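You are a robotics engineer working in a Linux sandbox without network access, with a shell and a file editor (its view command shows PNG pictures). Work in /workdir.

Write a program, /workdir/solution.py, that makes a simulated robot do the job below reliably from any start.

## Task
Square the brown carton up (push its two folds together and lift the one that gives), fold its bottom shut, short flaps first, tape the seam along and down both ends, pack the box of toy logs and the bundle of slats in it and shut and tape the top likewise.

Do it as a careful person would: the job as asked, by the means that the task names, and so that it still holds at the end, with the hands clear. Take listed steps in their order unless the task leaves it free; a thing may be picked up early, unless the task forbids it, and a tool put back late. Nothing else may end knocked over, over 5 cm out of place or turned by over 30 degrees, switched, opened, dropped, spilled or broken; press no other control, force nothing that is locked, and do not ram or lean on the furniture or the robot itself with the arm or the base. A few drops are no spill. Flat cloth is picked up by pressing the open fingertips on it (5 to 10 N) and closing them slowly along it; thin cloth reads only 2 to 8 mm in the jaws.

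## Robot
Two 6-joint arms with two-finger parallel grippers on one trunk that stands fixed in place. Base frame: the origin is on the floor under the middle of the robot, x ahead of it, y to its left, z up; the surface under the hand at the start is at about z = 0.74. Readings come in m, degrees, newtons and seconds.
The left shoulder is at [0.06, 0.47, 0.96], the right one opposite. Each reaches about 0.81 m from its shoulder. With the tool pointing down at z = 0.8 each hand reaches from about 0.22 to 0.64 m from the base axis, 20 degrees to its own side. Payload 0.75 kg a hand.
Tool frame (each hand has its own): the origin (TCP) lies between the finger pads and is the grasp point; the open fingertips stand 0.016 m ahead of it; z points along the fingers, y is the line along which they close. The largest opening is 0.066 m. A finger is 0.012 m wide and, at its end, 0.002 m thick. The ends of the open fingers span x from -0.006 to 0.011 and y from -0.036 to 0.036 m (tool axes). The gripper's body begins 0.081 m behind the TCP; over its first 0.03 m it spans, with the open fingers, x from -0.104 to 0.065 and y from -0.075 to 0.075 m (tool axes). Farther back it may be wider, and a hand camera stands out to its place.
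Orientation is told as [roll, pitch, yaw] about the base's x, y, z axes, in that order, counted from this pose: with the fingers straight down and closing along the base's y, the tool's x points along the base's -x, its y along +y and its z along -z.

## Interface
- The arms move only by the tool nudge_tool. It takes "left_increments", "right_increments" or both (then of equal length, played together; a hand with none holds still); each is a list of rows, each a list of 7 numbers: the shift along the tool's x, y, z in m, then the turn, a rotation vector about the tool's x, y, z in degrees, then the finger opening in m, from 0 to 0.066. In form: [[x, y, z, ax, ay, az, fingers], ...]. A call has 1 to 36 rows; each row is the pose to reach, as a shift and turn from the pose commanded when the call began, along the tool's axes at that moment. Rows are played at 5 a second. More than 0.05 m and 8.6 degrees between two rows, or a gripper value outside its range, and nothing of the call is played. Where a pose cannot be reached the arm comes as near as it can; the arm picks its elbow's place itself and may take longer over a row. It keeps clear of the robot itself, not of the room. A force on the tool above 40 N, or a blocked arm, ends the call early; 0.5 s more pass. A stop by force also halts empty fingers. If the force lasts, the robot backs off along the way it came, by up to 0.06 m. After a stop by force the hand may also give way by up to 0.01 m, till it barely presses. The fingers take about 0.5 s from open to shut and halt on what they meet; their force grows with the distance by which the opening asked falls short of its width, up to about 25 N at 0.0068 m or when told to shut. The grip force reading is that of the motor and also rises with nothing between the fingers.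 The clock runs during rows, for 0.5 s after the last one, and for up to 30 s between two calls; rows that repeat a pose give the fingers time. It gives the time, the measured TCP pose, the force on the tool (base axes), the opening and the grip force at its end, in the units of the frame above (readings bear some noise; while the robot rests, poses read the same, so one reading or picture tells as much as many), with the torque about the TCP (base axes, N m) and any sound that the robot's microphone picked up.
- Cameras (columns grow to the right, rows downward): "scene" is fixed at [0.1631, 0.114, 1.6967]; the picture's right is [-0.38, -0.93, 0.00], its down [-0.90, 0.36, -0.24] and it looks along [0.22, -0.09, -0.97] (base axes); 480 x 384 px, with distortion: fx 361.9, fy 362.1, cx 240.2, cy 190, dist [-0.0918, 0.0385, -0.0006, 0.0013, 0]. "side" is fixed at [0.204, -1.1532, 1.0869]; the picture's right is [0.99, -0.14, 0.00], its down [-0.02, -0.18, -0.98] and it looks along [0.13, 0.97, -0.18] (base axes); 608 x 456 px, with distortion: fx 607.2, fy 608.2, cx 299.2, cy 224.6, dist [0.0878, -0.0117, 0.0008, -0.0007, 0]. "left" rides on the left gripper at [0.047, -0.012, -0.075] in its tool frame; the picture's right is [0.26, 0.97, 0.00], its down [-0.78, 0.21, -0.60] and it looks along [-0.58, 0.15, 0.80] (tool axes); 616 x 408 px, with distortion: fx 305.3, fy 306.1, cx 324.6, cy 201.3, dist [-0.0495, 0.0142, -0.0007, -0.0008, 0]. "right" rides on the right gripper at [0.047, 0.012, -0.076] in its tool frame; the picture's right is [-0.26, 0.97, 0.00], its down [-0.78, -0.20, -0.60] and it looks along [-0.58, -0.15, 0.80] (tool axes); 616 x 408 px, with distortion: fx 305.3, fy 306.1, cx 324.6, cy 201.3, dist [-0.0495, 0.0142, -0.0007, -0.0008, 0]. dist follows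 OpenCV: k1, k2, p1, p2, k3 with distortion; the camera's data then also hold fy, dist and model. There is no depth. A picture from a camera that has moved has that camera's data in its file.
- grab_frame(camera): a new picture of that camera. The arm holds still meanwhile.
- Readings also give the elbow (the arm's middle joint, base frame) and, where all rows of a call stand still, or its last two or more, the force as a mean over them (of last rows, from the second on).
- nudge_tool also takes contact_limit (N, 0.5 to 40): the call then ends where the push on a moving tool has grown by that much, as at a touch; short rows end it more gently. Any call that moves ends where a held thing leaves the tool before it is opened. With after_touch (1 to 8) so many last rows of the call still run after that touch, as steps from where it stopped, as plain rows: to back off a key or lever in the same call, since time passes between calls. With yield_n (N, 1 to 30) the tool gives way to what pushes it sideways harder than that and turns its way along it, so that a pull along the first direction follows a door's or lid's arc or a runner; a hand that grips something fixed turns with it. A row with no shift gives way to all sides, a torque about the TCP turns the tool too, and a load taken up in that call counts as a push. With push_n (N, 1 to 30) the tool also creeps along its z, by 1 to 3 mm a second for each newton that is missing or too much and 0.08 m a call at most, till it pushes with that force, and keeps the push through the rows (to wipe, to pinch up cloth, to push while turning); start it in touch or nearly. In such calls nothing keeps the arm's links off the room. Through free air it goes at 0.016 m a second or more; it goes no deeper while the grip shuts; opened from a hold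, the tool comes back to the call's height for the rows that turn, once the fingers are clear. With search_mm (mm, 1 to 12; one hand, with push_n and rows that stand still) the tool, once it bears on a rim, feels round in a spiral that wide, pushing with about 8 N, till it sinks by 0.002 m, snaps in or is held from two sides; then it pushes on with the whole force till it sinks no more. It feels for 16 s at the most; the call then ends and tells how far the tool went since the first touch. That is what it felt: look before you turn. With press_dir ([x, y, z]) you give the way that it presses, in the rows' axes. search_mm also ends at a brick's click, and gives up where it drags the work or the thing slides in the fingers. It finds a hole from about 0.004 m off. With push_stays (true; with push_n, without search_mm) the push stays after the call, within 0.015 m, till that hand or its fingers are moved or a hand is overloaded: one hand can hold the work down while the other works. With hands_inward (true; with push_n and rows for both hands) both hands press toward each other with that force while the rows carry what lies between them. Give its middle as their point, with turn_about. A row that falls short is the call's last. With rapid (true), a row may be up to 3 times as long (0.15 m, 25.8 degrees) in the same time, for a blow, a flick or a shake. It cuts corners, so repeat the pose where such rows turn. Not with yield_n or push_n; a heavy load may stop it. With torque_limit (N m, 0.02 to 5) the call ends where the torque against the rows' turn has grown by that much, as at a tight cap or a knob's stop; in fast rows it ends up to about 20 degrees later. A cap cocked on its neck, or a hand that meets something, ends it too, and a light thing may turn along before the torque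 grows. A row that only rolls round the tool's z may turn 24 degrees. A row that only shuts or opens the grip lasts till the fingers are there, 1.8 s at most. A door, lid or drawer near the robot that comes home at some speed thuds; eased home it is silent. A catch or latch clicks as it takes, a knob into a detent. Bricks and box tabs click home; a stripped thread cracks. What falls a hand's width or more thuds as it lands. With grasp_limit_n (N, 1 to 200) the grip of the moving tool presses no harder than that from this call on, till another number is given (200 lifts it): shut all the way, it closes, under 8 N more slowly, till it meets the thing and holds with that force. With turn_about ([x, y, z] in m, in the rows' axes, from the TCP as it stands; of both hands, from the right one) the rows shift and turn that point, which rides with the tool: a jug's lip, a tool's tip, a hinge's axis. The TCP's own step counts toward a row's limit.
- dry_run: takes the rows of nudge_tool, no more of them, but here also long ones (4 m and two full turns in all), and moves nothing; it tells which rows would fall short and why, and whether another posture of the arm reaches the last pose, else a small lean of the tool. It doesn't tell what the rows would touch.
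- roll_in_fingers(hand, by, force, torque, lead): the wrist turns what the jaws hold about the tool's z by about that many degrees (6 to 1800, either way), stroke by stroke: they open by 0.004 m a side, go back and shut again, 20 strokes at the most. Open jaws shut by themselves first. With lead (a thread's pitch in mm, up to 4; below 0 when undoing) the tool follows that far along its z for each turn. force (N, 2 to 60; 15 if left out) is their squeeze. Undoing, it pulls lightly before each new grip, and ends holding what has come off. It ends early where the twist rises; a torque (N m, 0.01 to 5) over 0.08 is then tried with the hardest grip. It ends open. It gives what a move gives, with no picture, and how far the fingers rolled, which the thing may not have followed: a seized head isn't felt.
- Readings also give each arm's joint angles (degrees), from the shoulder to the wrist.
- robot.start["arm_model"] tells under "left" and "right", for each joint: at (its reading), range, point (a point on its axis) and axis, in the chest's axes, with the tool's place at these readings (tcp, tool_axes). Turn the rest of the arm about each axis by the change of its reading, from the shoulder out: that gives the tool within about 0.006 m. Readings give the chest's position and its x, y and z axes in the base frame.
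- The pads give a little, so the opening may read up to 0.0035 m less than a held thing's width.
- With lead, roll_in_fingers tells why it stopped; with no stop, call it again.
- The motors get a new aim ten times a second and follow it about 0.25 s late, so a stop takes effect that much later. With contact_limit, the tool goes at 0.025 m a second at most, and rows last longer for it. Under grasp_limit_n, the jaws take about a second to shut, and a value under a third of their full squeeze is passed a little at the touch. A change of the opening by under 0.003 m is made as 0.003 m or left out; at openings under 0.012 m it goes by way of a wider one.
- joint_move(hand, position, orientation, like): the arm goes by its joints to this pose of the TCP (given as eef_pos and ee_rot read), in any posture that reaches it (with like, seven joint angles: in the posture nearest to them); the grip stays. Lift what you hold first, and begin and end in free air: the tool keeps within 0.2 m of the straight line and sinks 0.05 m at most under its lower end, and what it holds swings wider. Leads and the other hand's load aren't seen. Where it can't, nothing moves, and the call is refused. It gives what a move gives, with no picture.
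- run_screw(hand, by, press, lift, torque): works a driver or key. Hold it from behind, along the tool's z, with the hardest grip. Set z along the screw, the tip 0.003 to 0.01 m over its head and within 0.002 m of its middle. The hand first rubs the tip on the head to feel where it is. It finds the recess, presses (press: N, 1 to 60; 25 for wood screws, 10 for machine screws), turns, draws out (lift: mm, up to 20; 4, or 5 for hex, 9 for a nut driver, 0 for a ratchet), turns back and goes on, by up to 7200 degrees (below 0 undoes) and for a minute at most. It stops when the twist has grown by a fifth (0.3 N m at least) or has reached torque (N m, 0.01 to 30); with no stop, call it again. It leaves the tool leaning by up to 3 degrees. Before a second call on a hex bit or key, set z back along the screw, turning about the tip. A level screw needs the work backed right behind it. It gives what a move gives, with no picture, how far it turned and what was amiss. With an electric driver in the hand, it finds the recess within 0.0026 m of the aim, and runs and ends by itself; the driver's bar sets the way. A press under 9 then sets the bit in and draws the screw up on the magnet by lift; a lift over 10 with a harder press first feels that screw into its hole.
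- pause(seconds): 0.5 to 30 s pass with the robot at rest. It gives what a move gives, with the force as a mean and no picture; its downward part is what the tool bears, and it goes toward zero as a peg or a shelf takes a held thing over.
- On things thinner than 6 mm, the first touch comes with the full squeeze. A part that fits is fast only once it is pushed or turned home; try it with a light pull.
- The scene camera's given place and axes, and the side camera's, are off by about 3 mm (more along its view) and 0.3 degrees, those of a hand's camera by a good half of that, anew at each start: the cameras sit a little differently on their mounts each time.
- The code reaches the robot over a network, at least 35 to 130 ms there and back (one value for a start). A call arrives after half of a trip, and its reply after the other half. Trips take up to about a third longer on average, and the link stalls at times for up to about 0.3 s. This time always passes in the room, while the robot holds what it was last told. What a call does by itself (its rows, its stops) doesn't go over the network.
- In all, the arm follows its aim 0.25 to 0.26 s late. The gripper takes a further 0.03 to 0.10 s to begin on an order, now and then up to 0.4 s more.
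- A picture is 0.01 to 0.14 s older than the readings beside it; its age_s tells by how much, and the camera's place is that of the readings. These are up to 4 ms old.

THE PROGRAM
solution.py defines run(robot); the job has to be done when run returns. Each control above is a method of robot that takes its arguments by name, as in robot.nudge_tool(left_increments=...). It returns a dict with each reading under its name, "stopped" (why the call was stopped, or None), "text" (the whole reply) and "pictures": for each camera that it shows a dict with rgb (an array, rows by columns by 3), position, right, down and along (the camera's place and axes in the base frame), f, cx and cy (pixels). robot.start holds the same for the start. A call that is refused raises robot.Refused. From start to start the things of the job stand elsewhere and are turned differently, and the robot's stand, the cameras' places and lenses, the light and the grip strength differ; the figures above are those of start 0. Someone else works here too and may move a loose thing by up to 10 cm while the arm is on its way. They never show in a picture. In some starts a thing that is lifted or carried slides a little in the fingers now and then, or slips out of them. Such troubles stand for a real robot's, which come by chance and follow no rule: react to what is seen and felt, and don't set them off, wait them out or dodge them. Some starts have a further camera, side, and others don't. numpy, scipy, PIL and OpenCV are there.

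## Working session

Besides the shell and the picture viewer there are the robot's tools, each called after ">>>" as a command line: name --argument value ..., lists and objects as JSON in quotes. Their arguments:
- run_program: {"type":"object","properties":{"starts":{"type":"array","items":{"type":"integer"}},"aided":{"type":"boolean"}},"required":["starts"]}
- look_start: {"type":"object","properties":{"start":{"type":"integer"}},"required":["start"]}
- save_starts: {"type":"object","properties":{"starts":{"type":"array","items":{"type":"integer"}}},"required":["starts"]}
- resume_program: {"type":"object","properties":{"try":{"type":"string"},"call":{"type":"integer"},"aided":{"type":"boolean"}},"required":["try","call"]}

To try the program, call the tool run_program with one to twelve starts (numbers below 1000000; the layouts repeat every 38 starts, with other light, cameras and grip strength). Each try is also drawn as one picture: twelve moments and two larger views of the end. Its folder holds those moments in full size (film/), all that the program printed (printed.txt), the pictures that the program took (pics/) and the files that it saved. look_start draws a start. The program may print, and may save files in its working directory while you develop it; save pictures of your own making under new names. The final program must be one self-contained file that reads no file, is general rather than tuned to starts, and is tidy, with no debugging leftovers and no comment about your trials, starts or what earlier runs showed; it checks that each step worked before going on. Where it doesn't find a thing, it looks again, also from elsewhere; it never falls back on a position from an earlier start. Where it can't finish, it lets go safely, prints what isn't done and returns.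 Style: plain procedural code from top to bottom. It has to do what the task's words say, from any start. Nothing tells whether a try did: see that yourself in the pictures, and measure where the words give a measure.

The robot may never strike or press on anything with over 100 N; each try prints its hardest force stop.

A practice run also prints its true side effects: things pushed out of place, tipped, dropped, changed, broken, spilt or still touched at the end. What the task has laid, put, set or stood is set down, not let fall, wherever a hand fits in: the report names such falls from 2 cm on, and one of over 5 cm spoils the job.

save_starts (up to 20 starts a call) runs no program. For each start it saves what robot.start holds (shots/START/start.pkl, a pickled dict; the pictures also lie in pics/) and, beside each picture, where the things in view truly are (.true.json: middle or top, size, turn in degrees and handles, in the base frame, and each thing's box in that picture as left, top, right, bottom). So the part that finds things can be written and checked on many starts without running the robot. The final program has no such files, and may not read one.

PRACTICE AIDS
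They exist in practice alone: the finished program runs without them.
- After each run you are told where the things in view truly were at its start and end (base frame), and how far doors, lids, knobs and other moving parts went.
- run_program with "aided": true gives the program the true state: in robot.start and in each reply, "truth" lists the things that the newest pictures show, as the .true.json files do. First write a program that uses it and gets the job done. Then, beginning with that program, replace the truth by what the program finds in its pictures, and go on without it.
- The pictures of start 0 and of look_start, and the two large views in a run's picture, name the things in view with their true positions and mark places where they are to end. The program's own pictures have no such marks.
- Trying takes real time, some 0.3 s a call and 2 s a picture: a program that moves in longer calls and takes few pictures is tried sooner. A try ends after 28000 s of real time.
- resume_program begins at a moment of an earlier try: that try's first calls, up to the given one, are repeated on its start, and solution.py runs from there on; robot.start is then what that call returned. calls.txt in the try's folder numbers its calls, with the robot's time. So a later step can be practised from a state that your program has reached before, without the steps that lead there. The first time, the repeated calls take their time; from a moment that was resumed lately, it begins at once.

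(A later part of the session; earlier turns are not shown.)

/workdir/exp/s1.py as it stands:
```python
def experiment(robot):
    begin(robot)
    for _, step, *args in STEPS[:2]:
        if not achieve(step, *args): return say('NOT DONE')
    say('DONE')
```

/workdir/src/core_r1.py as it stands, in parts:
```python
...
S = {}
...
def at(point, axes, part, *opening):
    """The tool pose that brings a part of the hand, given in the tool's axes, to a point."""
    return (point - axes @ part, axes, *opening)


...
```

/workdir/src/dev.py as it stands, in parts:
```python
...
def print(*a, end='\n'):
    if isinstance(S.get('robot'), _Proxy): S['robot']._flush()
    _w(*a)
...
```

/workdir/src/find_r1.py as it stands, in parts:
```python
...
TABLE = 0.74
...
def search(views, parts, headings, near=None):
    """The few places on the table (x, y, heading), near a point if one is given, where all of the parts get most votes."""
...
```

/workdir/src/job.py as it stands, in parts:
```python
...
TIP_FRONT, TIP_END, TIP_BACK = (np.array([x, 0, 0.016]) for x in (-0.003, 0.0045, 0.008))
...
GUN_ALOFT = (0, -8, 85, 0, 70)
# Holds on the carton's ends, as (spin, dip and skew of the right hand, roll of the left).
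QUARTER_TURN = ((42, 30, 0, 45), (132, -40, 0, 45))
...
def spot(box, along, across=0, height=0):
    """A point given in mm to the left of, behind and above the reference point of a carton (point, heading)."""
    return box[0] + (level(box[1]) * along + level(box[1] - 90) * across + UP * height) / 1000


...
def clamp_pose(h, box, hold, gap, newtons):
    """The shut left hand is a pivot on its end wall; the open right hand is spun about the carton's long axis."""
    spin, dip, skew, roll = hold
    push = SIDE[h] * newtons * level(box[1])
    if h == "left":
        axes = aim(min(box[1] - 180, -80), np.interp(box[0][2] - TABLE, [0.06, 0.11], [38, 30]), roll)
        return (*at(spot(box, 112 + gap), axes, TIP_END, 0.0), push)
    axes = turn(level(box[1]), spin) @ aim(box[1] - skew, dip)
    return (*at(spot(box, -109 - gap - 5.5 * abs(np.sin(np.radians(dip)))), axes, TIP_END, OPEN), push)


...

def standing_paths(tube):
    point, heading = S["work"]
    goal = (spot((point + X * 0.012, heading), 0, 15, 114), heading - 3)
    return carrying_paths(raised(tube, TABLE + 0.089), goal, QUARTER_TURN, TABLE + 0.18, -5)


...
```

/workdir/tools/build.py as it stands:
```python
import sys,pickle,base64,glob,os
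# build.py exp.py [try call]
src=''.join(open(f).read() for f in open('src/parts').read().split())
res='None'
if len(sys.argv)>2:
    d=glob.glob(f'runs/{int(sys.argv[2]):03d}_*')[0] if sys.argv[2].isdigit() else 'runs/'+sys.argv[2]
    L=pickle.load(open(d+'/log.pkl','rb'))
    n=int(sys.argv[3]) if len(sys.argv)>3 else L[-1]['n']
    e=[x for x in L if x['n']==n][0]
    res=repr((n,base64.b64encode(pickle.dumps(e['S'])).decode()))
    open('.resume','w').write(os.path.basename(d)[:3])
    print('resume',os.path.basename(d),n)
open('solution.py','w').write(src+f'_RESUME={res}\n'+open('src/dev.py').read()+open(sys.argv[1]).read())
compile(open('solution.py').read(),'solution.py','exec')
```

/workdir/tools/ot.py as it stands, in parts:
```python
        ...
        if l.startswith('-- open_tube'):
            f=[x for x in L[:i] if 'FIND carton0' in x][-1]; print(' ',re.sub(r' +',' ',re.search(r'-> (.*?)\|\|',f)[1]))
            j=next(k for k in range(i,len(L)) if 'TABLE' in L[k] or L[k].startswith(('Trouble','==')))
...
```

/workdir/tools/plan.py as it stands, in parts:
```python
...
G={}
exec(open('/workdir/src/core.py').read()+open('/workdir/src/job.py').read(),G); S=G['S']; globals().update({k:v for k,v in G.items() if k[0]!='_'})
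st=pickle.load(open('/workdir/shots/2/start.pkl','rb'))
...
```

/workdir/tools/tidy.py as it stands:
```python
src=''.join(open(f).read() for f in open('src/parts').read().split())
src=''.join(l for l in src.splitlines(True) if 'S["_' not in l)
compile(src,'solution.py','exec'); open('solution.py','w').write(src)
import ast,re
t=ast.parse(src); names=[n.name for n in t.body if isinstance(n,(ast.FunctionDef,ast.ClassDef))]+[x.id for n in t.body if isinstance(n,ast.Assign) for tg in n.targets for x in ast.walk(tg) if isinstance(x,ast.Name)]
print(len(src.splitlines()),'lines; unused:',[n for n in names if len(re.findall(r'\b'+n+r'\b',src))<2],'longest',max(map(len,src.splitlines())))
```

```bash
cd /workdir && grep -h '>>\|^#' runs/119_start86/log.txt | cut -c1-220
```

```text
   >> before wall 82 L [46. -4. 16.] R [-14.  37.  -6.] [-11. -14.  40.] ax [1.   0.01 0.  ]
#77 t126 | l [470 79 842] e[3 1 1] a0.5 F[-8 20 4] w0.0 | r [496 -165 838] e[1 -2 0] a0.2 F[-13 -18  5] w64.2
   >> clamped wall 84 L [ 3. -5. 17.] R [-6. 37. -7.] [ -5. -14.  39.] ax [ 1.   -0.01  0.  ]
#80 t128 | l [468 79 929] e[1 1 -2] a0.3 F[-1 10 -6] w0.0 | r [496 -165 929] e[1 -1 1] a0.3 F[-2 -11 -5] w64.2
   >> 4 wall 83 L [ 2. -4. 17.] R [-5. 36. -7.] [ -5. -14.  38.] ax [1. 0. 0.]
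#83 t130 | l [451 62 928] e[2 1 -3] a0.4 F[8 5 -4] w0.0 | r [490 -182 924] e[-1 -1 -1] a0.3 F[4 -10  1] w64.2
   >> 6 wall 83 L [ 2. -2. 20.] R [-4. 36. -6.] [ -3. -15.  40.] ax [ 0.96  0.06 -0.26]
#86 t131 | l [431 43 929] e[1 1 -2] a0.4 F[7 4 -4] w0.0 | r [487 -198 923] e[1 -1 1] a0.3 F[14 -9 -6] w64.2
   >> 8 wall 83 L [ 3. -1. 23.] R [-3. 35. -5.] [ -4. -16.  41.] ax [ 0.86  0.11 -0.49]
#89 t133 | l [411 23 928] e[1 0 -3] a0.7 F[6 3 -5] w0.0 | r [484 -213 921] e[0 0 0] a0.3 F[13 -7 -5] w64.2
   >> 10 wall 83 L [ 2. -0. 27.] R [-3. 34. -4.] [ -3. -16.  42.] ax [ 0.7   0.15 -0.7 ]
#92 t134 | l [388  1 927] e[1 0 -4] a0.4 F[5 1 -4] w0.0 | r [483 -227 922] e[0 1 2] a0.4 F[14 -8 -4] w64.2
   >> 12 wall 82 L [ 1. -1. 30.] R [-4. 31. -4.] [ -4. -19.  41.] ax [ 0.48  0.14 -0.87]
#95 t136 | l [363 -24 930] e[0 -1 -1] a0.2 F[-8 14 -1] w0.0 | r [485 -239 922] e[0 1 1] a0.7 F[15 -7 -5] w64.2
   >> 14 wall 82 L [ 0. -3. 33.] R [-6. 31. -5.] [ -6. -20.  41.] ax [ 0.25  0.1  -0.96]
#98 t138 | l [340 -51 932] e[0 -2 1] a0.2 F[-10 14  1] w0.0 | r [488 -247 926] e[0 1 2] a0.9 F[4 -6 -3] w64.2
   >> 16 wall 82 L [-3. -4. 33.] R [ -8.  19. -15.] [ -8. -22.  39.] ax [ 0.16  0.11 -0.98]
#101 t140 | l [337 -53 870] e[-2 -4 6] a0.8 F[-6 7 5] w0.0 | r [489 -247 860] e[1 1 1] a1.7 F[1 -9 5] w64.5
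   >> down wall 81 L [-2. -4. 33.] R [-9. 27. -8.] [ -8. -23.  38.] ax [ 0.   -0.01 -1.  ]
```

```bash
cd /workdir && python3 - <<'E'
s=open('src/job.py').read()
def sub(a,b):
    global s
    assert s.count(a)==1,a
    s=s.replace(a,b)
sub("    spin, dip, skew, roll = hold\n","    spin, dip, skew, roll, *aside = hold\n")
sub("at(spot(box, 112 + gap), axes, TIP_END, 0.0), push)","at(spot(box, 112 + gap, *aside), axes, TIP_END, 0.0), push)")
sub('''def standing_paths(tube):
    point, heading = S["work"]
''','''def standing_paths(tube):
    """The pivot creeps up its wall as the tube turns, so it starts low: past the right fingertips it would shear the tube."""
    point, heading = S["work"]
    clamps = (*QUARTER_TURN[0], 0, -12), (*QUARTER_TURN[1], -9, 0)
''')
sub("goal, QUARTER_TURN, TABLE + 0.18, -5)","goal, clamps, TABLE + 0.18, -5)")
sub("# Holds on the carton's ends, as (spin, dip and skew of the right hand, roll of the left).","# Holds on the carton's ends, as (spin, dip and skew of the right hand, roll of the left[, its place across and up]).")
open('src/job.py','w').write(s)
import glob,re
R=[]
for d in sorted(glob.glob('runs/09[6-9]*')+glob.glob('runs/1*')):
    try: L=open(d+'/log.txt').read().split('\n')
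    except: continue
    i=next((k for k,l in enumerate(L) if l.startswith('-- carry')),None)
    if i is None: continue
    a=[x for x in L[:i] if 'FIND carton0' in x]; b=next((x for x in L[i:] if 'FIND carton162' in x),None)
    if not a or not b: continue
    try:
        m=re.search(r'err\[\s*(-?\d+)\s+(-?\d+)\] (-?[\d.]+)',a[-1]); w=re.search(r'-> (None|.*? w(\d+))',b)
        R.append((float(m.group(3)),int(w.group(2) or 0),d[5:].replace('start','')))
    except Exception as e: pass
R.sort(); print(' '.join('%.1f:%d(%s)'%r if r[1]<84 or abs(r[0])>1.7 else '%.1f:%d'%r[:2] for r in R))
E
python3 tools/build.py exp/s1.py
```

```text
-2.2:86(097_1) -1.9:87(104_39) -1.7:85 -1.4:85 -1.4:87 -1.4:88 -1.3:88 -1.3:89 -1.2:87 -1.2:89 -1.2:89 -1.1:88 -1.1:90 -1.0:84 -1.0:86 -1.0:86 -1.0:88 -0.9:85 -0.9:87 -0.9:88 -0.9:90 -0.8:88 -0.8:88 -0.8:88 -0.8:89 -0.8:89 -0.8:89 -0.7:88 -0.7:89 -0.6:83(097_8) -0.6:85 -0.6:86 -0.6:88 -0.6:88 -0.6:89 -0.5:86 -0.5:87 -0.5:87 -0.5:88 -0.5:88 -0.5:88 -0.5:90 -0.4:85 -0.4:89 -0.3:85 -0.3:87 -0.3:87 -0.3:87 -0.3:88 -0.2:85 -0.2:87 -0.2:88 -0.1:85 -0.1:87 -0.0:87 -0.0:88 0.1:85 0.1:86 0.1:86 0.1:88 0.2:85 0.2:86 0.2:87 0.3:84 0.3:86 0.3:86 0.3:87 0.3:87 0.3:87 0.4:73(103_48) 0.4:86 0.5:85 0.6:86 0.6:87 0.6:89 0.7:88 1.0:83(099_7) 1.0:86 1.1:0(102_24) 1.1:65(097_10) 1.1:89 1.2:0(103_24) 1.3:85 1.8:77(115_10) 3.1:0(118_86)
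```

>>> run_program --starts '[86,10,48,22]' --aided true

```text
start 86: the program ran to its end; ended at 147 s after 83 calls; force stops 0; side effects: none; picture: runs/120_start86/film.png
truly, at the start (base frame, m): brown carton middle [0.487, -0.06, 0.742], turned -90.0 degrees; box of toy logs middle [0.408, 0.164, 0.761], turned -151.0 degrees; brown carton inside top [0.447, -0.06, 0.813], turned -90.0 degrees; bundle of slats middle [0.603, 0.158, 0.755], turned 6.0 degrees; brown carton back bottom flap middle [0.406, -0.2, 0.751], turned to 0.0 degrees (shut 90.0, open 0.0); brown carton front bottom flap middle [0.406, -0.06, 0.742], turned to 0.0 degrees (shut 90.0, open 0.0); brown carton left bottom flap middle [0.41, -0.025, 0.748], turned to 0.0 degrees (shut 90.0, open 0.0); brown carton back wall middle [0.487, -0.2, 0.751], turned to 178.0 degrees (shut 90.0, open 0.0); brown carton left wall middle [0.487, -0.025, 0.748], turned to 2.0 degrees (shut 90.0, open 0.0); brown carton back top flap middle [0.568, -0.2, 0.751], turned to 0.0 degrees (shut 90.0, open 0.0); brown carton front top flap middle [0.568, -0.06, 0.742], turned to 0.0 degrees (shut 90.0, open 0.0); brown carton left top flap middle [0.564, -0.025, 0.748], turned to 0.0 degrees (shut 90.0, open 0.0); red tape gun middle [0.506, -0.415, 0.769], turned 0.0 degrees
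truly, at the end (base frame, m): brown carton middle [0.334, -0.203, 0.856], turned -47.0 degrees; box of toy logs middle [0.408, 0.164, 0.761], turned -151.0 degrees; brown carton inside top [0.387, -0.154, 0.896], turned -47.0 degrees; bundle of slats middle [0.603, 0.158, 0.755], turned 6.0 degrees; brown carton right bottom flap middle [0.463, -0.236, 0.934], turned to 0.0 degrees (shut 90.0, open 0.0); brown carton front bottom flap middle [0.335, -0.203, 0.938], turned to 0.3 degrees (shut 90.0, open 0.0); brown carton right wall middle [0.463, -0.236, 0.856], turned to 85.9 degrees (shut 90.0, open 0.0); brown carton back bottom flap middle [0.446, -0.113, 0.938], turned to 0.0 degrees (shut 90.0, open 0.0); red tape gun middle [0.506, -0.415, 0.769], turned 0.0 degrees; brown carton right top flap middle [0.463, -0.236, 0.779], turned to 0.0 degrees (shut 90.0, open 0.0); brown carton left bottom flap middle [0.318, -0.079, 0.934], turned to 0.0 degrees (shut 90.0, open 0.0); brown carton back wall middle [0.446, -0.113, 0.856], turned to 94.1 degrees (shut 90.0, open 0.0); brown carton front top flap middle [0.335, -0.203, 0.775], turned to 0.7 degrees (shut 90.0, open 0.0); brown carton left wall middle [0.318, -0.079, 0.856], turned to 85.9 degrees (shut 90.0, open 0.0)
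truly, parts that move: brown carton back bottom flap turns from 90 (shut) to 0 (open) degrees: 0 at the start, 0 to 0 on the way, 0 at the end; brown carton front bottom flap turns from 90 (shut) to 0 (open) degrees: 0 at the start, 0 to 0.3 on the way, 0.3 at the end; brown carton left bottom flap turns from 90 (shut) to 0 (open) degrees: 0 at the start, 0 to 0 on the way, 0 at the end; brown carton back wall turns from 90 (shut) to 0 (open) degrees: 178 at the start, 45 to 178 on the way, 94.1 at the end; brown carton left wall turns from 90 (shut) to 0 (open) degrees: 2 at the start, 2 to 135.1 on the way, 85.9 at the end; brown carton back top flap turns from 90 (shut) to 0 (open) degrees: 0 at the start, 0 to 1.2 on the way, 1.2 at the end; brown carton front top flap turns from 90 (shut) to 0 (open) degrees: 0 at the start, 0 to 0.7 on the way, 0.7 at the end; brown carton left top flap turns from 90 (shut) to 0 (open) degrees: 0 at the start, 0 to 0 on the way, 0 at the end

start 10: the program ran to its end; ended at 151 s after 83 calls; force stops 0; side effects: none; picture: runs/120_start10/film.png
truly, at the start (base frame, m): brown carton middle [0.487, -0.06, 0.742], turned -90.0 degrees; box of toy logs middle [0.408, 0.164, 0.761], turned -151.0 degrees; brown carton inside top [0.447, -0.06, 0.813], turned -90.0 degrees; bundle of slats middle [0.603, 0.158, 0.755], turned 6.0 degrees; brown carton front bottom flap middle [0.406, -0.06, 0.742], turned to 0.0 degrees (shut 90.0, open 0.0); brown carton left bottom flap middle [0.41, -0.025, 0.748], turned to 0.0 degrees (shut 90.0, open 0.0); brown carton back bottom flap middle [0.406, -0.2, 0.751], turned to 0.0 degrees (shut 90.0, open 0.0); brown carton left wall middle [0.487, -0.025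, 0.748], turned to 2.0 degrees (shut 90.0, open 0.0); brown carton right bottom flap middle [0.41, -0.235, 0.744], turned to -0.0 degrees (shut 90.0, open 0.0); brown carton back wall middle [0.487, -0.2, 0.751], turned to 178.0 degrees (shut 90.0, open 0.0); brown carton right wall middle [0.487, -0.235, 0.744], turned to 2.0 degrees (shut 90.0, open 0.0); brown carton left top flap middle [0.564, -0.025, 0.748], turned to 0.0 degrees (shut 90.0, open 0.0); brown carton front top flap middle [0.568, -0.06, 0.742], turned to 0.0 degrees (shut 90.0, open 0.0); brown carton back top flap middle [0.568, -0.2, 0.751], turned to 0.0 degrees (shut 90.0, open 0.0); brown carton right top flap middle [0.565, -0.235, 0.744], turned to -0.0 degrees (shut 90.0, open 0.0)
truly, at the end (base frame, m): brown carton middle [0.336, -0.202, 0.856], turned -46.0 degrees; box of toy logs middle [0.408, 0.164, 0.761], turned -151.0 degrees; brown carton inside top [0.388, -0.153, 0.896], turned -46.0 degrees; bundle of slats middle [0.603, 0.158, 0.755], turned 6.0 degrees; brown carton right bottom flap middle [0.465, -0.235, 0.934], turned to 0.0 degrees (shut 90.0, open 0.0); brown carton front bottom flap middle [0.336, -0.202, 0.938], turned to 0.2 degrees (shut 90.0, open 0.0); brown carton right wall middle [0.466, -0.235, 0.856], turned to 84.8 degrees (shut 90.0, open 0.0); brown carton back bottom flap middle [0.448, -0.112, 0.938], turned to 0.0 degrees (shut 90.0, open 0.0); red tape gun middle [0.506, -0.414, 0.769], turned 0.0 degrees; brown carton left bottom flap middle [0.318, -0.08, 0.934], turned to 0.0 degrees (shut 90.0, open 0.0); brown carton right top flap middle [0.465, -0.235, 0.779], turned to -0.0 degrees (shut 90.0, open 0.0); brown carton back wall middle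 [0.448, -0.112, 0.856], turned to 95.2 degrees (shut 90.0, open 0.0); brown carton front top flap middle [0.336, -0.202, 0.775], turned to 0.0 degrees (shut 90.0, open 0.0); brown carton left wall middle [0.318, -0.08, 0.856], turned to 84.8 degrees (shut 90.0, open 0.0)
truly, parts that move: brown carton front bottom flap turns from 90 (shut) to 0 (open) degrees: 0 at the start, 0 to 0.2 on the way, 0.2 at the end; brown carton left bottom flap turns from 90 (shut) to 0 (open) degrees: 0 at the start, 0 to 0 on the way, 0 at the end; brown carton back bottom flap turns from 90 (shut) to 0 (open) degrees: 0 at the start, 0 to 0 on the way, 0 at the end; brown carton left wall turns from 90 (shut) to 0 (open) degrees: 2 at the start, 2 to 135.1 on the way, 84.8 at the end; brown carton right bottom flap turns from 90 (shut) to 0 (open) degrees: -0 at the start, -0 to -0 on the way, 0 at the end; brown carton back wall turns from 90 (shut) to 0 (open) degrees: 178 at the start, 45 to 178 on the way, 95.2 at the end; brown carton right wall turns from 90 (shut) to 0 (open) degrees: 2 at the start, 2 to 135.1 on the way, 84.8 at the end; brown carton left top flap turns from 90 (shut) to 0 (open) degrees: 0 at the start, 0 to 0 on the way, 0 at the end

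start 48: the program ran to its end; ended at 153 s after 84 calls; force stops 0; side effects: none; picture: runs/120_start48/film.png
truly, at the start (base frame, m): brown carton middle [0.487, -0.06, 0.742], turned -90.0 degrees; box of toy logs middle [0.408, 0.164, 0.761], turned -151.0 degrees; brown carton inside top [0.447, -0.06, 0.813], turned -90.0 degrees; bundle of slats middle [0.603, 0.158, 0.755], turned 6.0 degrees; packing scale tare button middle [0.335, 0.741, 0.899], slid to -0.0 (shut 0.0, open 0.002); packing scale middle [0.28, 0.827, 0.889], turned 0.0 degrees; brown carton front bottom flap middle [0.406, -0.06, 0.742], turned to 0.0 degrees (shut 90.0, open 0.0); brown carton left bottom flap middle [0.41, -0.025, 0.748], turned to 0.0 degrees (shut 90.0, open 0.0); brown carton back bottom flap middle [0.406, -0.2, 0.751], turned to 0.0 degrees (shut 90.0, open 0.0); brown carton right bottom flap middle [0.41, -0.235, 0.744], turned to -0.0 degrees (shut 90.0, open 0.0); brown carton left wall middle [0.487, -0.025, 0.748], turned to 2.0 degrees (shut 90.0, open 0.0); brown carton back wall middle [0.487, -0.2, 0.751], turned to 178.0 degrees (shut 90.0, open 0.0); brown carton left top flap middle [0.564, -0.025, 0.748], turned to 0.0 degrees (shut 90.0, open 0.0); brown carton front top flap middle [0.568, -0.06, 0.742], turned to 0.0 degrees (shut 90.0, open 0.0); brown carton back top flap middle [0.568, -0.2, 0.751], turned to 0.0 degrees (shut 90.0, open 0.0); red tape gun middle [0.506, -0.415, 0.769], turned 0.0 degrees
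truly, at the end (base frame, m): brown carton middle [0.333, -0.202, 0.856], turned -46.0 degrees; box of toy logs middle [0.408, 0.164, 0.761], turned -151.0 degrees; brown carton inside top [0.385, -0.152, 0.896], turned -46.0 degrees; bundle of slats middle [0.603, 0.158, 0.755], turned 6.0 degrees; brown carton right bottom flap middle [0.463, -0.234, 0.934], turned to 0.0 degrees (shut 90.0, open 0.0); brown carton front bottom flap middle [0.333, -0.201, 0.938], turned to 0.2 degrees (shut 90.0, open 0.0); brown carton right wall middle [0.463, -0.234, 0.856], turned to 84.6 degrees (shut 90.0, open 0.0); brown carton back bottom flap middle [0.445, -0.112, 0.938], turned to 0.0 degrees (shut 90.0, open 0.0); red tape gun middle [0.506, -0.415, 0.769], turned 0.0 degrees; brown carton right top flap middle [0.463, -0.234, 0.779], turned to 0.0 degrees (shut 90.0, open 0.0); brown carton left bottom flap middle [0.316, -0.079, 0.934], turned to 0.0 degrees (shut 90.0, open 0.0); brown carton back wall middle [0.445, -0.112, 0.856], turned to 95.4 degrees (shut 90.0, open 0.0); brown carton front top flap middle [0.333, -0.201, 0.775], turned to 0.4 degrees (shut 90.0, open 0.0); brown carton left wall middle [0.316, -0.079, 0.856], turned to 84.6 degrees (shut 90.0, open 0.0)
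truly, parts that move: packing scale tare button slides from 0 (shut) to 2 (open) mm: -0 at the start, -0 to -0 on the way, -0 at the end; brown carton front bottom flap turns from 90 (shut) to 0 (open) degrees: 0 at the start, 0 to 0.2 on the way, 0.2 at the end; brown carton left bottom flap turns from 90 (shut) to 0 (open) degrees: 0 at the start, 0 to 0 on the way, 0 at the end; brown carton back bottom flap turns from 90 (shut) to 0 (open) degrees: 0 at the start, 0 to 0 on the way, 0 at the end; brown carton right bottom flap turns from 90 (shut) to 0 (open) degrees: -0 at the start, -0 to -0 on the way, 0 at the end; brown carton left wall turns from 90 (shut) to 0 (open) degrees: 2 at the start, 2 to 135.1 on the way, 84.6 at the end; brown carton back wall turns from 90 (shut) to 0 (open) degrees: 178 at the start, 45 to 178 on the way, 95.4 at the end; brown carton left top flap turns from 90 (shut) to 0 (open) degrees: 0 at the start, 0 to 0 on the way, 0 at the end

start 22: the program ran to its end; ended at 148 s after 84 calls; force stops 0; side effects: none; picture: runs/120_start22/film.png
truly, at the start (base frame, m): brown carton middle [0.394, -0.119, 0.742], turned -85.0 degrees; box of toy logs middle [0.373, 0.108, 0.761], turned 23.0 degrees; brown carton inside top [0.354, -0.122, 0.813], turned -85.0 degrees; bundle of slats middle [0.569, 0.15, 0.755], turned -1.0 degrees; brown carton left bottom flap middle [0.314, -0.09, 0.748], turned to 0.0 degrees (shut 90.0, open 0.0); brown carton back bottom flap middle [0.324, -0.265, 0.751], turned to 0.0 degrees (shut 90.0, open 0.0); brown carton left wall middle [0.391, -0.084, 0.748], turned to 2.0 degrees (shut 90.0, open 0.0); brown carton back wall middle [0.405, -0.258, 0.751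], turned to 178.0 degrees (shut 90.0, open 0.0); brown carton left top flap middle [0.468, -0.078, 0.748], turned to 0.0 degrees (shut 90.0, open 0.0); brown carton front bottom flap middle [0.313, -0.125, 0.742], turned to 0.0 degrees (shut 90.0, open 0.0); brown carton back top flap middle [0.486, -0.252, 0.751], turned to 0.0 degrees (shut 90.0, open 0.0); brown carton front top flap middle [0.475, -0.112, 0.742], turned to 0.0 degrees (shut 90.0, open 0.0); red tape gun middle [0.471, -0.444, 0.769], turned 6.0 degrees
truly, at the end (base frame, m): brown carton middle [0.32, -0.195, 0.856], turned -45.0 degrees; box of toy logs middle [0.373, 0.108, 0.761], turned 23.0 degrees; brown carton inside top [0.371, -0.144, 0.896], turned -45.0 degrees; bundle of slats middle [0.569, 0.15, 0.755], turned -1.0 degrees; brown carton right bottom flap middle [0.448, -0.222, 0.934], turned to -0.0 degrees (shut 90.0, open 0.0); brown carton front bottom flap middle [0.32, -0.195, 0.938], turned to 0.2 degrees (shut 90.0, open 0.0); brown carton right wall middle [0.448, -0.222, 0.856], turned to 87.7 degrees (shut 90.0, open 0.0); brown carton back bottom flap middle [0.426, -0.097, 0.938], turned to 0.0 degrees (shut 90.0, open 0.0); red tape gun middle [0.471, -0.444, 0.769], turned 6.0 degrees; brown carton right top flap middle [0.448, -0.222, 0.779], turned to -0.0 degrees (shut 90.0, open 0.0); brown carton back wall middle [0.426, -0.097, 0.856], turned to 92.3 degrees (shut 90.0, open 0.0); brown carton left bottom flap middle [0.298, -0.07, 0.934], turned to 0.0 degrees (shut 90.0, open 0.0); brown carton front top flap middle [0.32, -0.195, 0.775], turned to 0.0 degrees (shut 90.0, open 0.0)
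truly, parts that move: brown carton left bottom flap turns from 90 (shut) to 0 (open) degrees: 0 at the start, 0 to 0 on the way, 0 at the end; brown carton back bottom flap turns from 90 (shut) to 0 (open) degrees: 0 at the start, 0 to 0 on the way, 0 at the end; brown carton left wall turns from 90 (shut) to 0 (open) degrees: 2 at the start, 2 to 135.1 on the way, 87.7 at the end; brown carton back wall turns from 90 (shut) to 0 (open) degrees: 178 at the start, 45 to 178 on the way, 92.3 at the end; brown carton left top flap turns from 90 (shut) to 0 (open) degrees: 0 at the start, 0 to 0 on the way, 0 at the end; brown carton front bottom flap turns from 90 (shut) to 0 (open) degrees: 0 at the start, 0 to 0.2 on the way, 0.2 at the end; brown carton back top flap turns from 90 (shut) to 0 (open) degrees: 0 at the start, 0 to 1.1 on the way, 1.1 at the end; brown carton front top flap turns from 90 (shut) to 0 (open) degrees: 0 at the start, 0 to 0.7 on the way, 0 at the end
```

```bash
cd /workdir && for d in runs/120_*; do echo $d; grep 'Trouble\|FIND carton' $d/log.txt | grep -v None | tail -3 | cut -c1-170; done
```

```text
runs/120_start10
  FIND carton0 pics 37-39 [96/0/0 94/3/0 97/0/0] 0.3s -> [453 -60] y90 w-1 f[] err[6 0] 0.2 || bb=0 rb=0 | C[ 446 -130  746] y89
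  FIND carton0 pics 63-65 [95/0/0 94/2/3 94/1/9] 0.3s -> [ 454 -102] y92 w84 f[] err[2 0] 0.9 || bb=0 rb=0 | C[ 452 -110  814] y91
  FIND carton162 pics 81-83 [85/2/4 91/4/1 91/2/0] 1.6s -> [ 396 -156] y134 w84 f[ 1 -1  1] err[4 1] 0.6 || bb=0 fb=0 lb=0 rb=0 lw=85 | C[ 392 -157  856] y134
runs/120_start22
  FIND carton0 pics 38-40 [96/0/4 95/0/5 99/0/0] 0.3s -> [ 387 -137] y92 w1 f[] err[ 0 -6] -1.1 || bb=0 rb=0 | C[ 390 -201  746] y93
  FIND carton0 pics 63-65 [94/2/1 92/3/2 89/0/0] 0.3s -> [ 385 -181] y90 w82 f[] err[-1 -1] -1.5 || bb=0 rb=-0 | C[ 386 -188  814] y92
  FIND carton162 pics 82-84 [83/3/0 93/1/1 94/2/2] 1.7s -> [ 371 -149] y134 w90 f[0 0 1] err[-2 -3] -0.8 || bb=0 fb=0 lb=0 rb=-0 | C[ 373 -146  856] y135
runs/120_start48
  FIND carton0 pics 37-39 [96/0/0 94/1/0 96/1/0] 0.3s -> [454 -58] y91 w-1 f[] err[4 1] 1.2 || rb=0 | C[ 450 -129  746] y89
  FIND carton0 pics 64-66 [95/0/0 94/1/4 94/1/12] 0.3s -> [ 458 -102] y92 w84 f[] err[3 1] 1.3 || bb=0 rb=0 | C[ 455 -110  814] y91
  FIND carton162 pics 82-84 [89/2/5 92/3/0 92/2/0] 1.6s -> [ 394 -158] y134 w84 f[ 2 -2  0] err[ 5 -1] 0.5 || bb=0 fb=0 lb=0 rb=0 lw=85 | C[ 389 -157  856] y134
runs/120_start86
  FIND carton0 pics 37-39 [95/0/0 94/1/0 89/1/0] 0.3s -> [480 -33] y90 w-1 f[] err[4 0] 1.3 || rb=0
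  FIND carton0 pics 63-65 [93/1/0 91/2/7 81/2/3] 0.3s -> [486 -76] y91 w83 f[] err[4 1] 1.1 || bb=0 lb=0 rb=0 | C[482 -85 814] y90
  FIND carton162 pics 81-83 [82/3/0 92/3/0 92/3/0] 1.7s -> [ 396 -158] y133 w85 f[0 1 2] err[6 0] 0.1 || bb=0 fb=0 lb=0 rb=0 ft=1 lw=86 | C[ 390 -158  856] y133
```

```bash
cd /workdir && python3 tools/tidy.py && cp solution.py solution_121.py && wc solution.py && python3 -m py_compile solution.py && diff solution_117.py solution_121.py; grep -n "open(\|pickle\|np.load\|imwrite\|truth" solution.py
```

```text
1516 lines; unused: ['run'] longest 142
 1516  9922 74108 solution.py
814c814
< # Holds on the carton's ends, as (spin, dip and skew of the right hand, roll of the left).
---
> # Holds on the carton's ends, as (spin, dip and skew of the right hand, roll of the left[, its place across and up]).
991c991
<     spin, dip, skew, roll = hold
---
>     spin, dip, skew, roll, *aside = hold
995c995
<         return (*at(spot(box, 112 + gap), axes, TIP_END, 0.0), push)
---
>         return (*at(spot(box, 112 + gap, *aside), axes, TIP_END, 0.0), push)
1022a1023
>     """The pivot creeps up its wall as the tube turns, so it starts low: past the right fingertips it would shear the tube."""
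1023a1025
>     clamps = (*QUARTER_TURN[0], 0, -12), (*QUARTER_TURN[1], -9, 0)
1025c1027
<     return carrying_paths(raised(tube, TABLE + 0.089), goal, QUARTER_TURN, TABLE + 0.18, -5)
---
>     return carrying_paths(raised(tube, TABLE + 0.089), goal, clamps, TABLE + 0.18, -5)
```

>>> run_program --starts '[90,91,92,93,94,95,96,97,98,99,100,124]'

```text
start 90: the program ran to its end; ended at 818 s after 439 calls; force stops 0; side effects: none; picture: runs/121_start90/film.png
truly, at the start (base frame, m): box of toy logs middle [0.338, 0.101, 0.761], turned 156.0 degrees; brown carton inside top [0.397, -0.06, 0.813], turned -90.0 degrees; bundle of slats middle [0.568, 0.156, 0.755], turned 167.0 degrees; packing scale tare button middle [0.285, 0.741, 0.899], slid to -0.0 (shut 0.0, open 0.002); packing scale middle [0.23, 0.827, 0.889], turned 0.0 degrees; brown carton back bottom flap middle [0.356, -0.2, 0.751], turned to 0.0 degrees (shut 90.0, open 0.0); brown carton right bottom flap middle [0.36, -0.235, 0.744], turned to -0.0 degrees (shut 90.0, open 0.0); brown carton front bottom flap middle [0.356, -0.06, 0.742], turned to 0.0 degrees (shut 90.0, open 0.0); brown carton back wall middle [0.437, -0.2, 0.751], turned to 178.0 degrees (shut 90.0, open 0.0); brown carton left bottom flap middle [0.36, -0.025, 0.748], turned to 0.0 degrees (shut 90.0, open 0.0); brown carton right wall middle [0.437, -0.235, 0.744], turned to 2.0 degrees (shut 90.0, open 0.0); brown carton left wall middle [0.437, -0.025, 0.748], turned to 2.0 degrees (shut 90.0, open 0.0); brown carton back top flap middle [0.518, -0.2, 0.751], turned to 0.0 degrees (shut 90.0, open 0.0); brown carton right top flap middle [0.514, -0.235, 0.744], turned to -0.0 degrees (shut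 90.0, open 0.0); notepad middle [0.0, 0.827, 0.884], turned 2.0 degrees; brown carton front top flap middle [0.518, -0.06, 0.742], turned to 0.0 degrees (shut 90.0, open 0.0)
truly, at the end (base frame, m): brown carton middle [0.409, -0.097, 0.787], turned -45.0 degrees; box of toy logs middle [0.369, -0.159, 0.768], turned 135.0 degrees; brown carton inside top [0.358, -0.148, 0.748], turned -45.0 degrees; bundle of slats middle [0.369, -0.158, 0.804], turned 135.0 degrees; brown carton right top flap middle [0.408, -0.196, 0.829], turned to 89.8 degrees (shut 90.0, open 0.0); red tape gun middle [0.446, -0.41, 0.769], turned 2.0 degrees; brown carton right wall middle [0.433, -0.222, 0.787], turned to 91.2 degrees (shut 90.0, open 0.0); brown carton back top flap middle [0.33, -0.171, 0.833], turned to 89.9 degrees (shut 90.0, open 0.0); brown carton front top flap middle [0.384, -0.122, 0.833], turned to 90.2 degrees (shut 90.0, open 0.0); brown carton back wall middle [0.305, -0.196, 0.787], turned to 88.8 degrees (shut 90.0, open 0.0)
truly, parts that move: packing scale tare button slides from 0 (shut) to 2 (open) mm: -0 at the start, -0 to -0 on the way, -0 at the end; brown carton back bottom flap turns from 90 (shut) to 0 (open) degrees: 0 at the start, 0 to 90.3 on the way, 90 at the end; brown carton right bottom flap turns from 90 (shut) to 0 (open) degrees: -0 at the start, -0 to 117.8 on the way, 89.7 at the end; brown carton front bottom flap turns from 90 (shut) to 0 (open) degrees: 0 at the start, 0 to 90.4 on the way, 90 at the end; brown carton back wall turns from 90 (shut) to 0 (open) degrees: 178 at the start, 45 to 178 on the way, 88.8 at the end; brown carton left bottom flap turns from 90 (shut) to 0 (open) degrees: 0 at the start, 0 to 123.4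 on the way, 89.7 at the end; brown carton right wall turns from 90 (shut) to 0 (open) degrees: 2 at the start, 2 to 135 on the way, 91.2 at the end; brown carton left wall turns from 90 (shut) to 0 (open) degrees: 2 at the start, 2 to 135 on the way, 91.2 at the end
Trouble: the fingers have missed the box of toy logs
The carton is packed, shut and taped.

start 91: the program ran to its end; ended at 793 s after 415 calls; force stops 0; side effects: none; picture: runs/121_start91/film.png
truly, at the start (base frame, m): brown carton middle [0.37, 0.005, 0.742], turned -63.0 degrees; box of toy logs middle [0.375, 0.195, 0.761], turned 173.0 degrees; brown carton inside top [0.334, -0.013, 0.813], turned -63.0 degrees; bundle of slats middle [0.575, 0.217, 0.755], turned 176.0 degrees; brown carton left bottom flap middle [0.285, 0.001, 0.748], turned to 0.0 degrees (shut 90.0, open 0.0); brown carton front bottom flap middle [0.297, -0.032, 0.742], turned to 0.0 degrees (shut 90.0, open 0.0); brown carton left wall middle [0.354, 0.036, 0.748], turned to 2.0 degrees (shut 90.0, open 0.0); brown carton back bottom flap middle [0.361, -0.157, 0.751], turned to 0.0 degrees (shut 90.0, open 0.0); brown carton back wall middle [0.433, -0.12, 0.751], turned to 178.0 degrees (shut 90.0, open 0.0); brown carton right bottom flap middle [0.38, -0.186, 0.744], turned to -0.0 degrees (shut 90.0, open 0.0); brown carton left top flap middle [0.423, 0.071, 0.748], turned to 0.0 degrees (shut 90.0, open 0.0); brown carton front top flap middle [0.442, 0.042, 0.742], turned to 0.0 degrees (shut 90.0, open 0.0); brown carton right wall middle [0.45, -0.151, 0.744], turned to 2.0 degrees (shut 90.0, open 0.0); brown carton back top flap middle [0.506, -0.083, 0.751], turned to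 0.0 degrees (shut 90.0, open 0.0); brown carton right top flap middle [0.518, -0.116, 0.744], turned to -0.0 degrees (shut 90.0, open 0.0)
truly, at the end (base frame, m): brown carton middle [0.414, -0.107, 0.787], turned -47.0 degrees; box of toy logs middle [0.368, -0.164, 0.768], turned 133.0 degrees; brown carton inside top [0.362, -0.156, 0.748], turned -47.0 degrees; bundle of slats middle [0.371, -0.167, 0.804], turned 134.0 degrees; brown carton right top flap middle [0.41, -0.207, 0.829], turned to 89.9 degrees (shut 90.0, open 0.0); red tape gun middle [0.437, -0.395, 0.769], turned -7.0 degrees; brown carton right wall middle [0.434, -0.234, 0.787], turned to 90.5 degrees (shut 90.0, open 0.0); brown carton back top flap middle [0.334, -0.179, 0.833], turned to 89.9 degrees (shut 90.0, open 0.0); brown carton front top flap middle [0.388, -0.131, 0.833], turned to 90.2 degrees (shut 90.0, open 0.0); brown carton back wall middle [0.308, -0.204, 0.787], turned to 89.5 degrees (shut 90.0, open 0.0); brown carton right bottom flap middle [0.41, -0.207, 0.745], turned to 89.7 degrees (shut 90.0, open 0.0)
truly, parts that move: brown carton left bottom flap turns from 90 (shut) to 0 (open) degrees: 0 at the start, 0 to 125.8 on the way, 89.7 at the end; brown carton front bottom flap turns from 90 (shut) to 0 (open) degrees: 0 at the start, 0 to 90.4 on the way, 90 at the end; brown carton left wall turns from 90 (shut) to 0 (open) degrees: 2 at the start, 2 to 135 on the way, 90.5 at the end; brown carton back bottom flap turns from 90 (shut) to 0 (open) degrees: 0 at the start, 0 to 90.3 on the way, 90 at the end; brown carton back wall turns from 90 (shut) to 0 (open) degrees: 178 at the start, 45 to 178 on the way, 89.5 at the end; brown carton right bottom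 flap turns from 90 (shut) to 0 (open) degrees: -0 at the start, -0 to 121.6 on the way, 89.7 at the end; brown carton left top flap turns from 90 (shut) to 0 (open) degrees: 0 at the start, 0 to 96.8 on the way, 89.9 at the end; brown carton front top flap turns from 90 (shut) to 0 (open) degrees: 0 at the start, -38.5 to 90.3 on the way, 90.2 at the end
The carton is packed, shut and taped.

start 92: the program ran to its end; ended at 838 s after 434 calls; force stops 0; side effects: none; picture: runs/121_start92/film.png
truly, at the start (base frame, m): brown carton middle [0.379, -0.05, 0.742], turned -91.0 degrees; box of toy logs middle [0.38, 0.14, 0.761], turned 64.0 degrees; brown carton inside top [0.339, -0.049, 0.813], turned -91.0 degrees; bundle of slats middle [0.563, 0.176, 0.755], turned -4.0 degrees; brown carton back bottom flap middle [0.294, -0.188, 0.751], turned to 0.0 degrees (shut 90.0, open 0.0); brown carton back wall middle [0.375, -0.19, 0.751], turned to 178.0 degrees (shut 90.0, open 0.0); brown carton left wall middle [0.379, -0.015, 0.748], turned to 2.0 degrees (shut 90.0, open 0.0); brown carton front bottom flap middle [0.297, -0.048, 0.742], turned to 0.0 degrees (shut 90.0, open 0.0); brown carton left bottom flap middle [0.302, -0.013, 0.748], turned to 0.0 degrees (shut 90.0, open 0.0); brown carton left top flap middle [0.457, -0.017, 0.748], turned to 0.0 degrees (shut 90.0, open 0.0); brown carton back top flap middle [0.457, -0.192, 0.751], turned to 0.0 degrees (shut 90.0, open 0.0); brown carton front top flap middle [0.46, -0.052, 0.742], turned to 0.0 degrees (shut 90.0, open 0.0); carton leaflet middle [0.668, -0.15, 0.873], turned -91.0 degrees; red tape gun middle [0.461, -0.455, 0.769], turned 2.0 degrees
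truly, at the end (base frame, m): brown carton middle [0.409, -0.104, 0.787], turned -44.0 degrees; box of toy logs middle [0.367, -0.166, 0.768], turned 135.0 degrees; brown carton inside top [0.359, -0.155, 0.748], turned -44.0 degrees; bundle of slats middle [0.368, -0.168, 0.804], turned -44.0 degrees; brown carton right top flap middle [0.409, -0.203, 0.829], turned to 89.9 degrees (shut 90.0, open 0.0); red tape gun middle [0.456, -0.445, 0.769], turned 7.0 degrees; brown carton right wall middle [0.434, -0.228, 0.787], turned to 91.5 degrees (shut 90.0, open 0.0); brown carton back top flap middle [0.331, -0.179, 0.833], turned to 89.9 degrees (shut 90.0, open 0.0); brown carton front top flap middle [0.384, -0.129, 0.833], turned to 90.2 degrees (shut 90.0, open 0.0); brown carton back wall middle [0.306, -0.204, 0.787], turned to 88.5 degrees (shut 90.0, open 0.0)
truly, parts that move: brown carton back bottom flap turns from 90 (shut) to 0 (open) degrees: 0 at the start, 0 to 90.3 on the way, 90 at the end; brown carton back wall turns from 90 (shut) to 0 (open) degrees: 178 at the start, 45 to 178 on the way, 88.5 at the end; brown carton left wall turns from 90 (shut) to 0 (open) degrees: 2 at the start, 2 to 135.1 on the way, 91.5 at the end; brown carton front bottom flap turns from 90 (shut) to 0 (open) degrees: 0 at the start, 0 to 90.4 on the way, 90 at the end; brown carton left bottom flap turns from 90 (shut) to 0 (open) degrees: 0 at the start, 0 to 125.4 on the way, 89.7 at the end; brown carton left top flap turns from 90 (shut) to 0 (open) degrees: 0 at the start, 0 to 96.7 on the way, 89.9 at the end; brown carton back top flap turns from 90 (shut) to 0 (open) degrees: 0 at the start, -40.1 to 90.4 on the way, 89.9 at the end; brown carton front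 top flap turns from 90 (shut) to 0 (open) degrees: 0 at the start, -34.4 to 90.3 on the way, 90.2 at the end
The carton is packed, shut and taped.

start 93: the program ran to its end; ended at 853 s after 438 calls; force stops 0; side effects: none; picture: runs/121_start93/film.png
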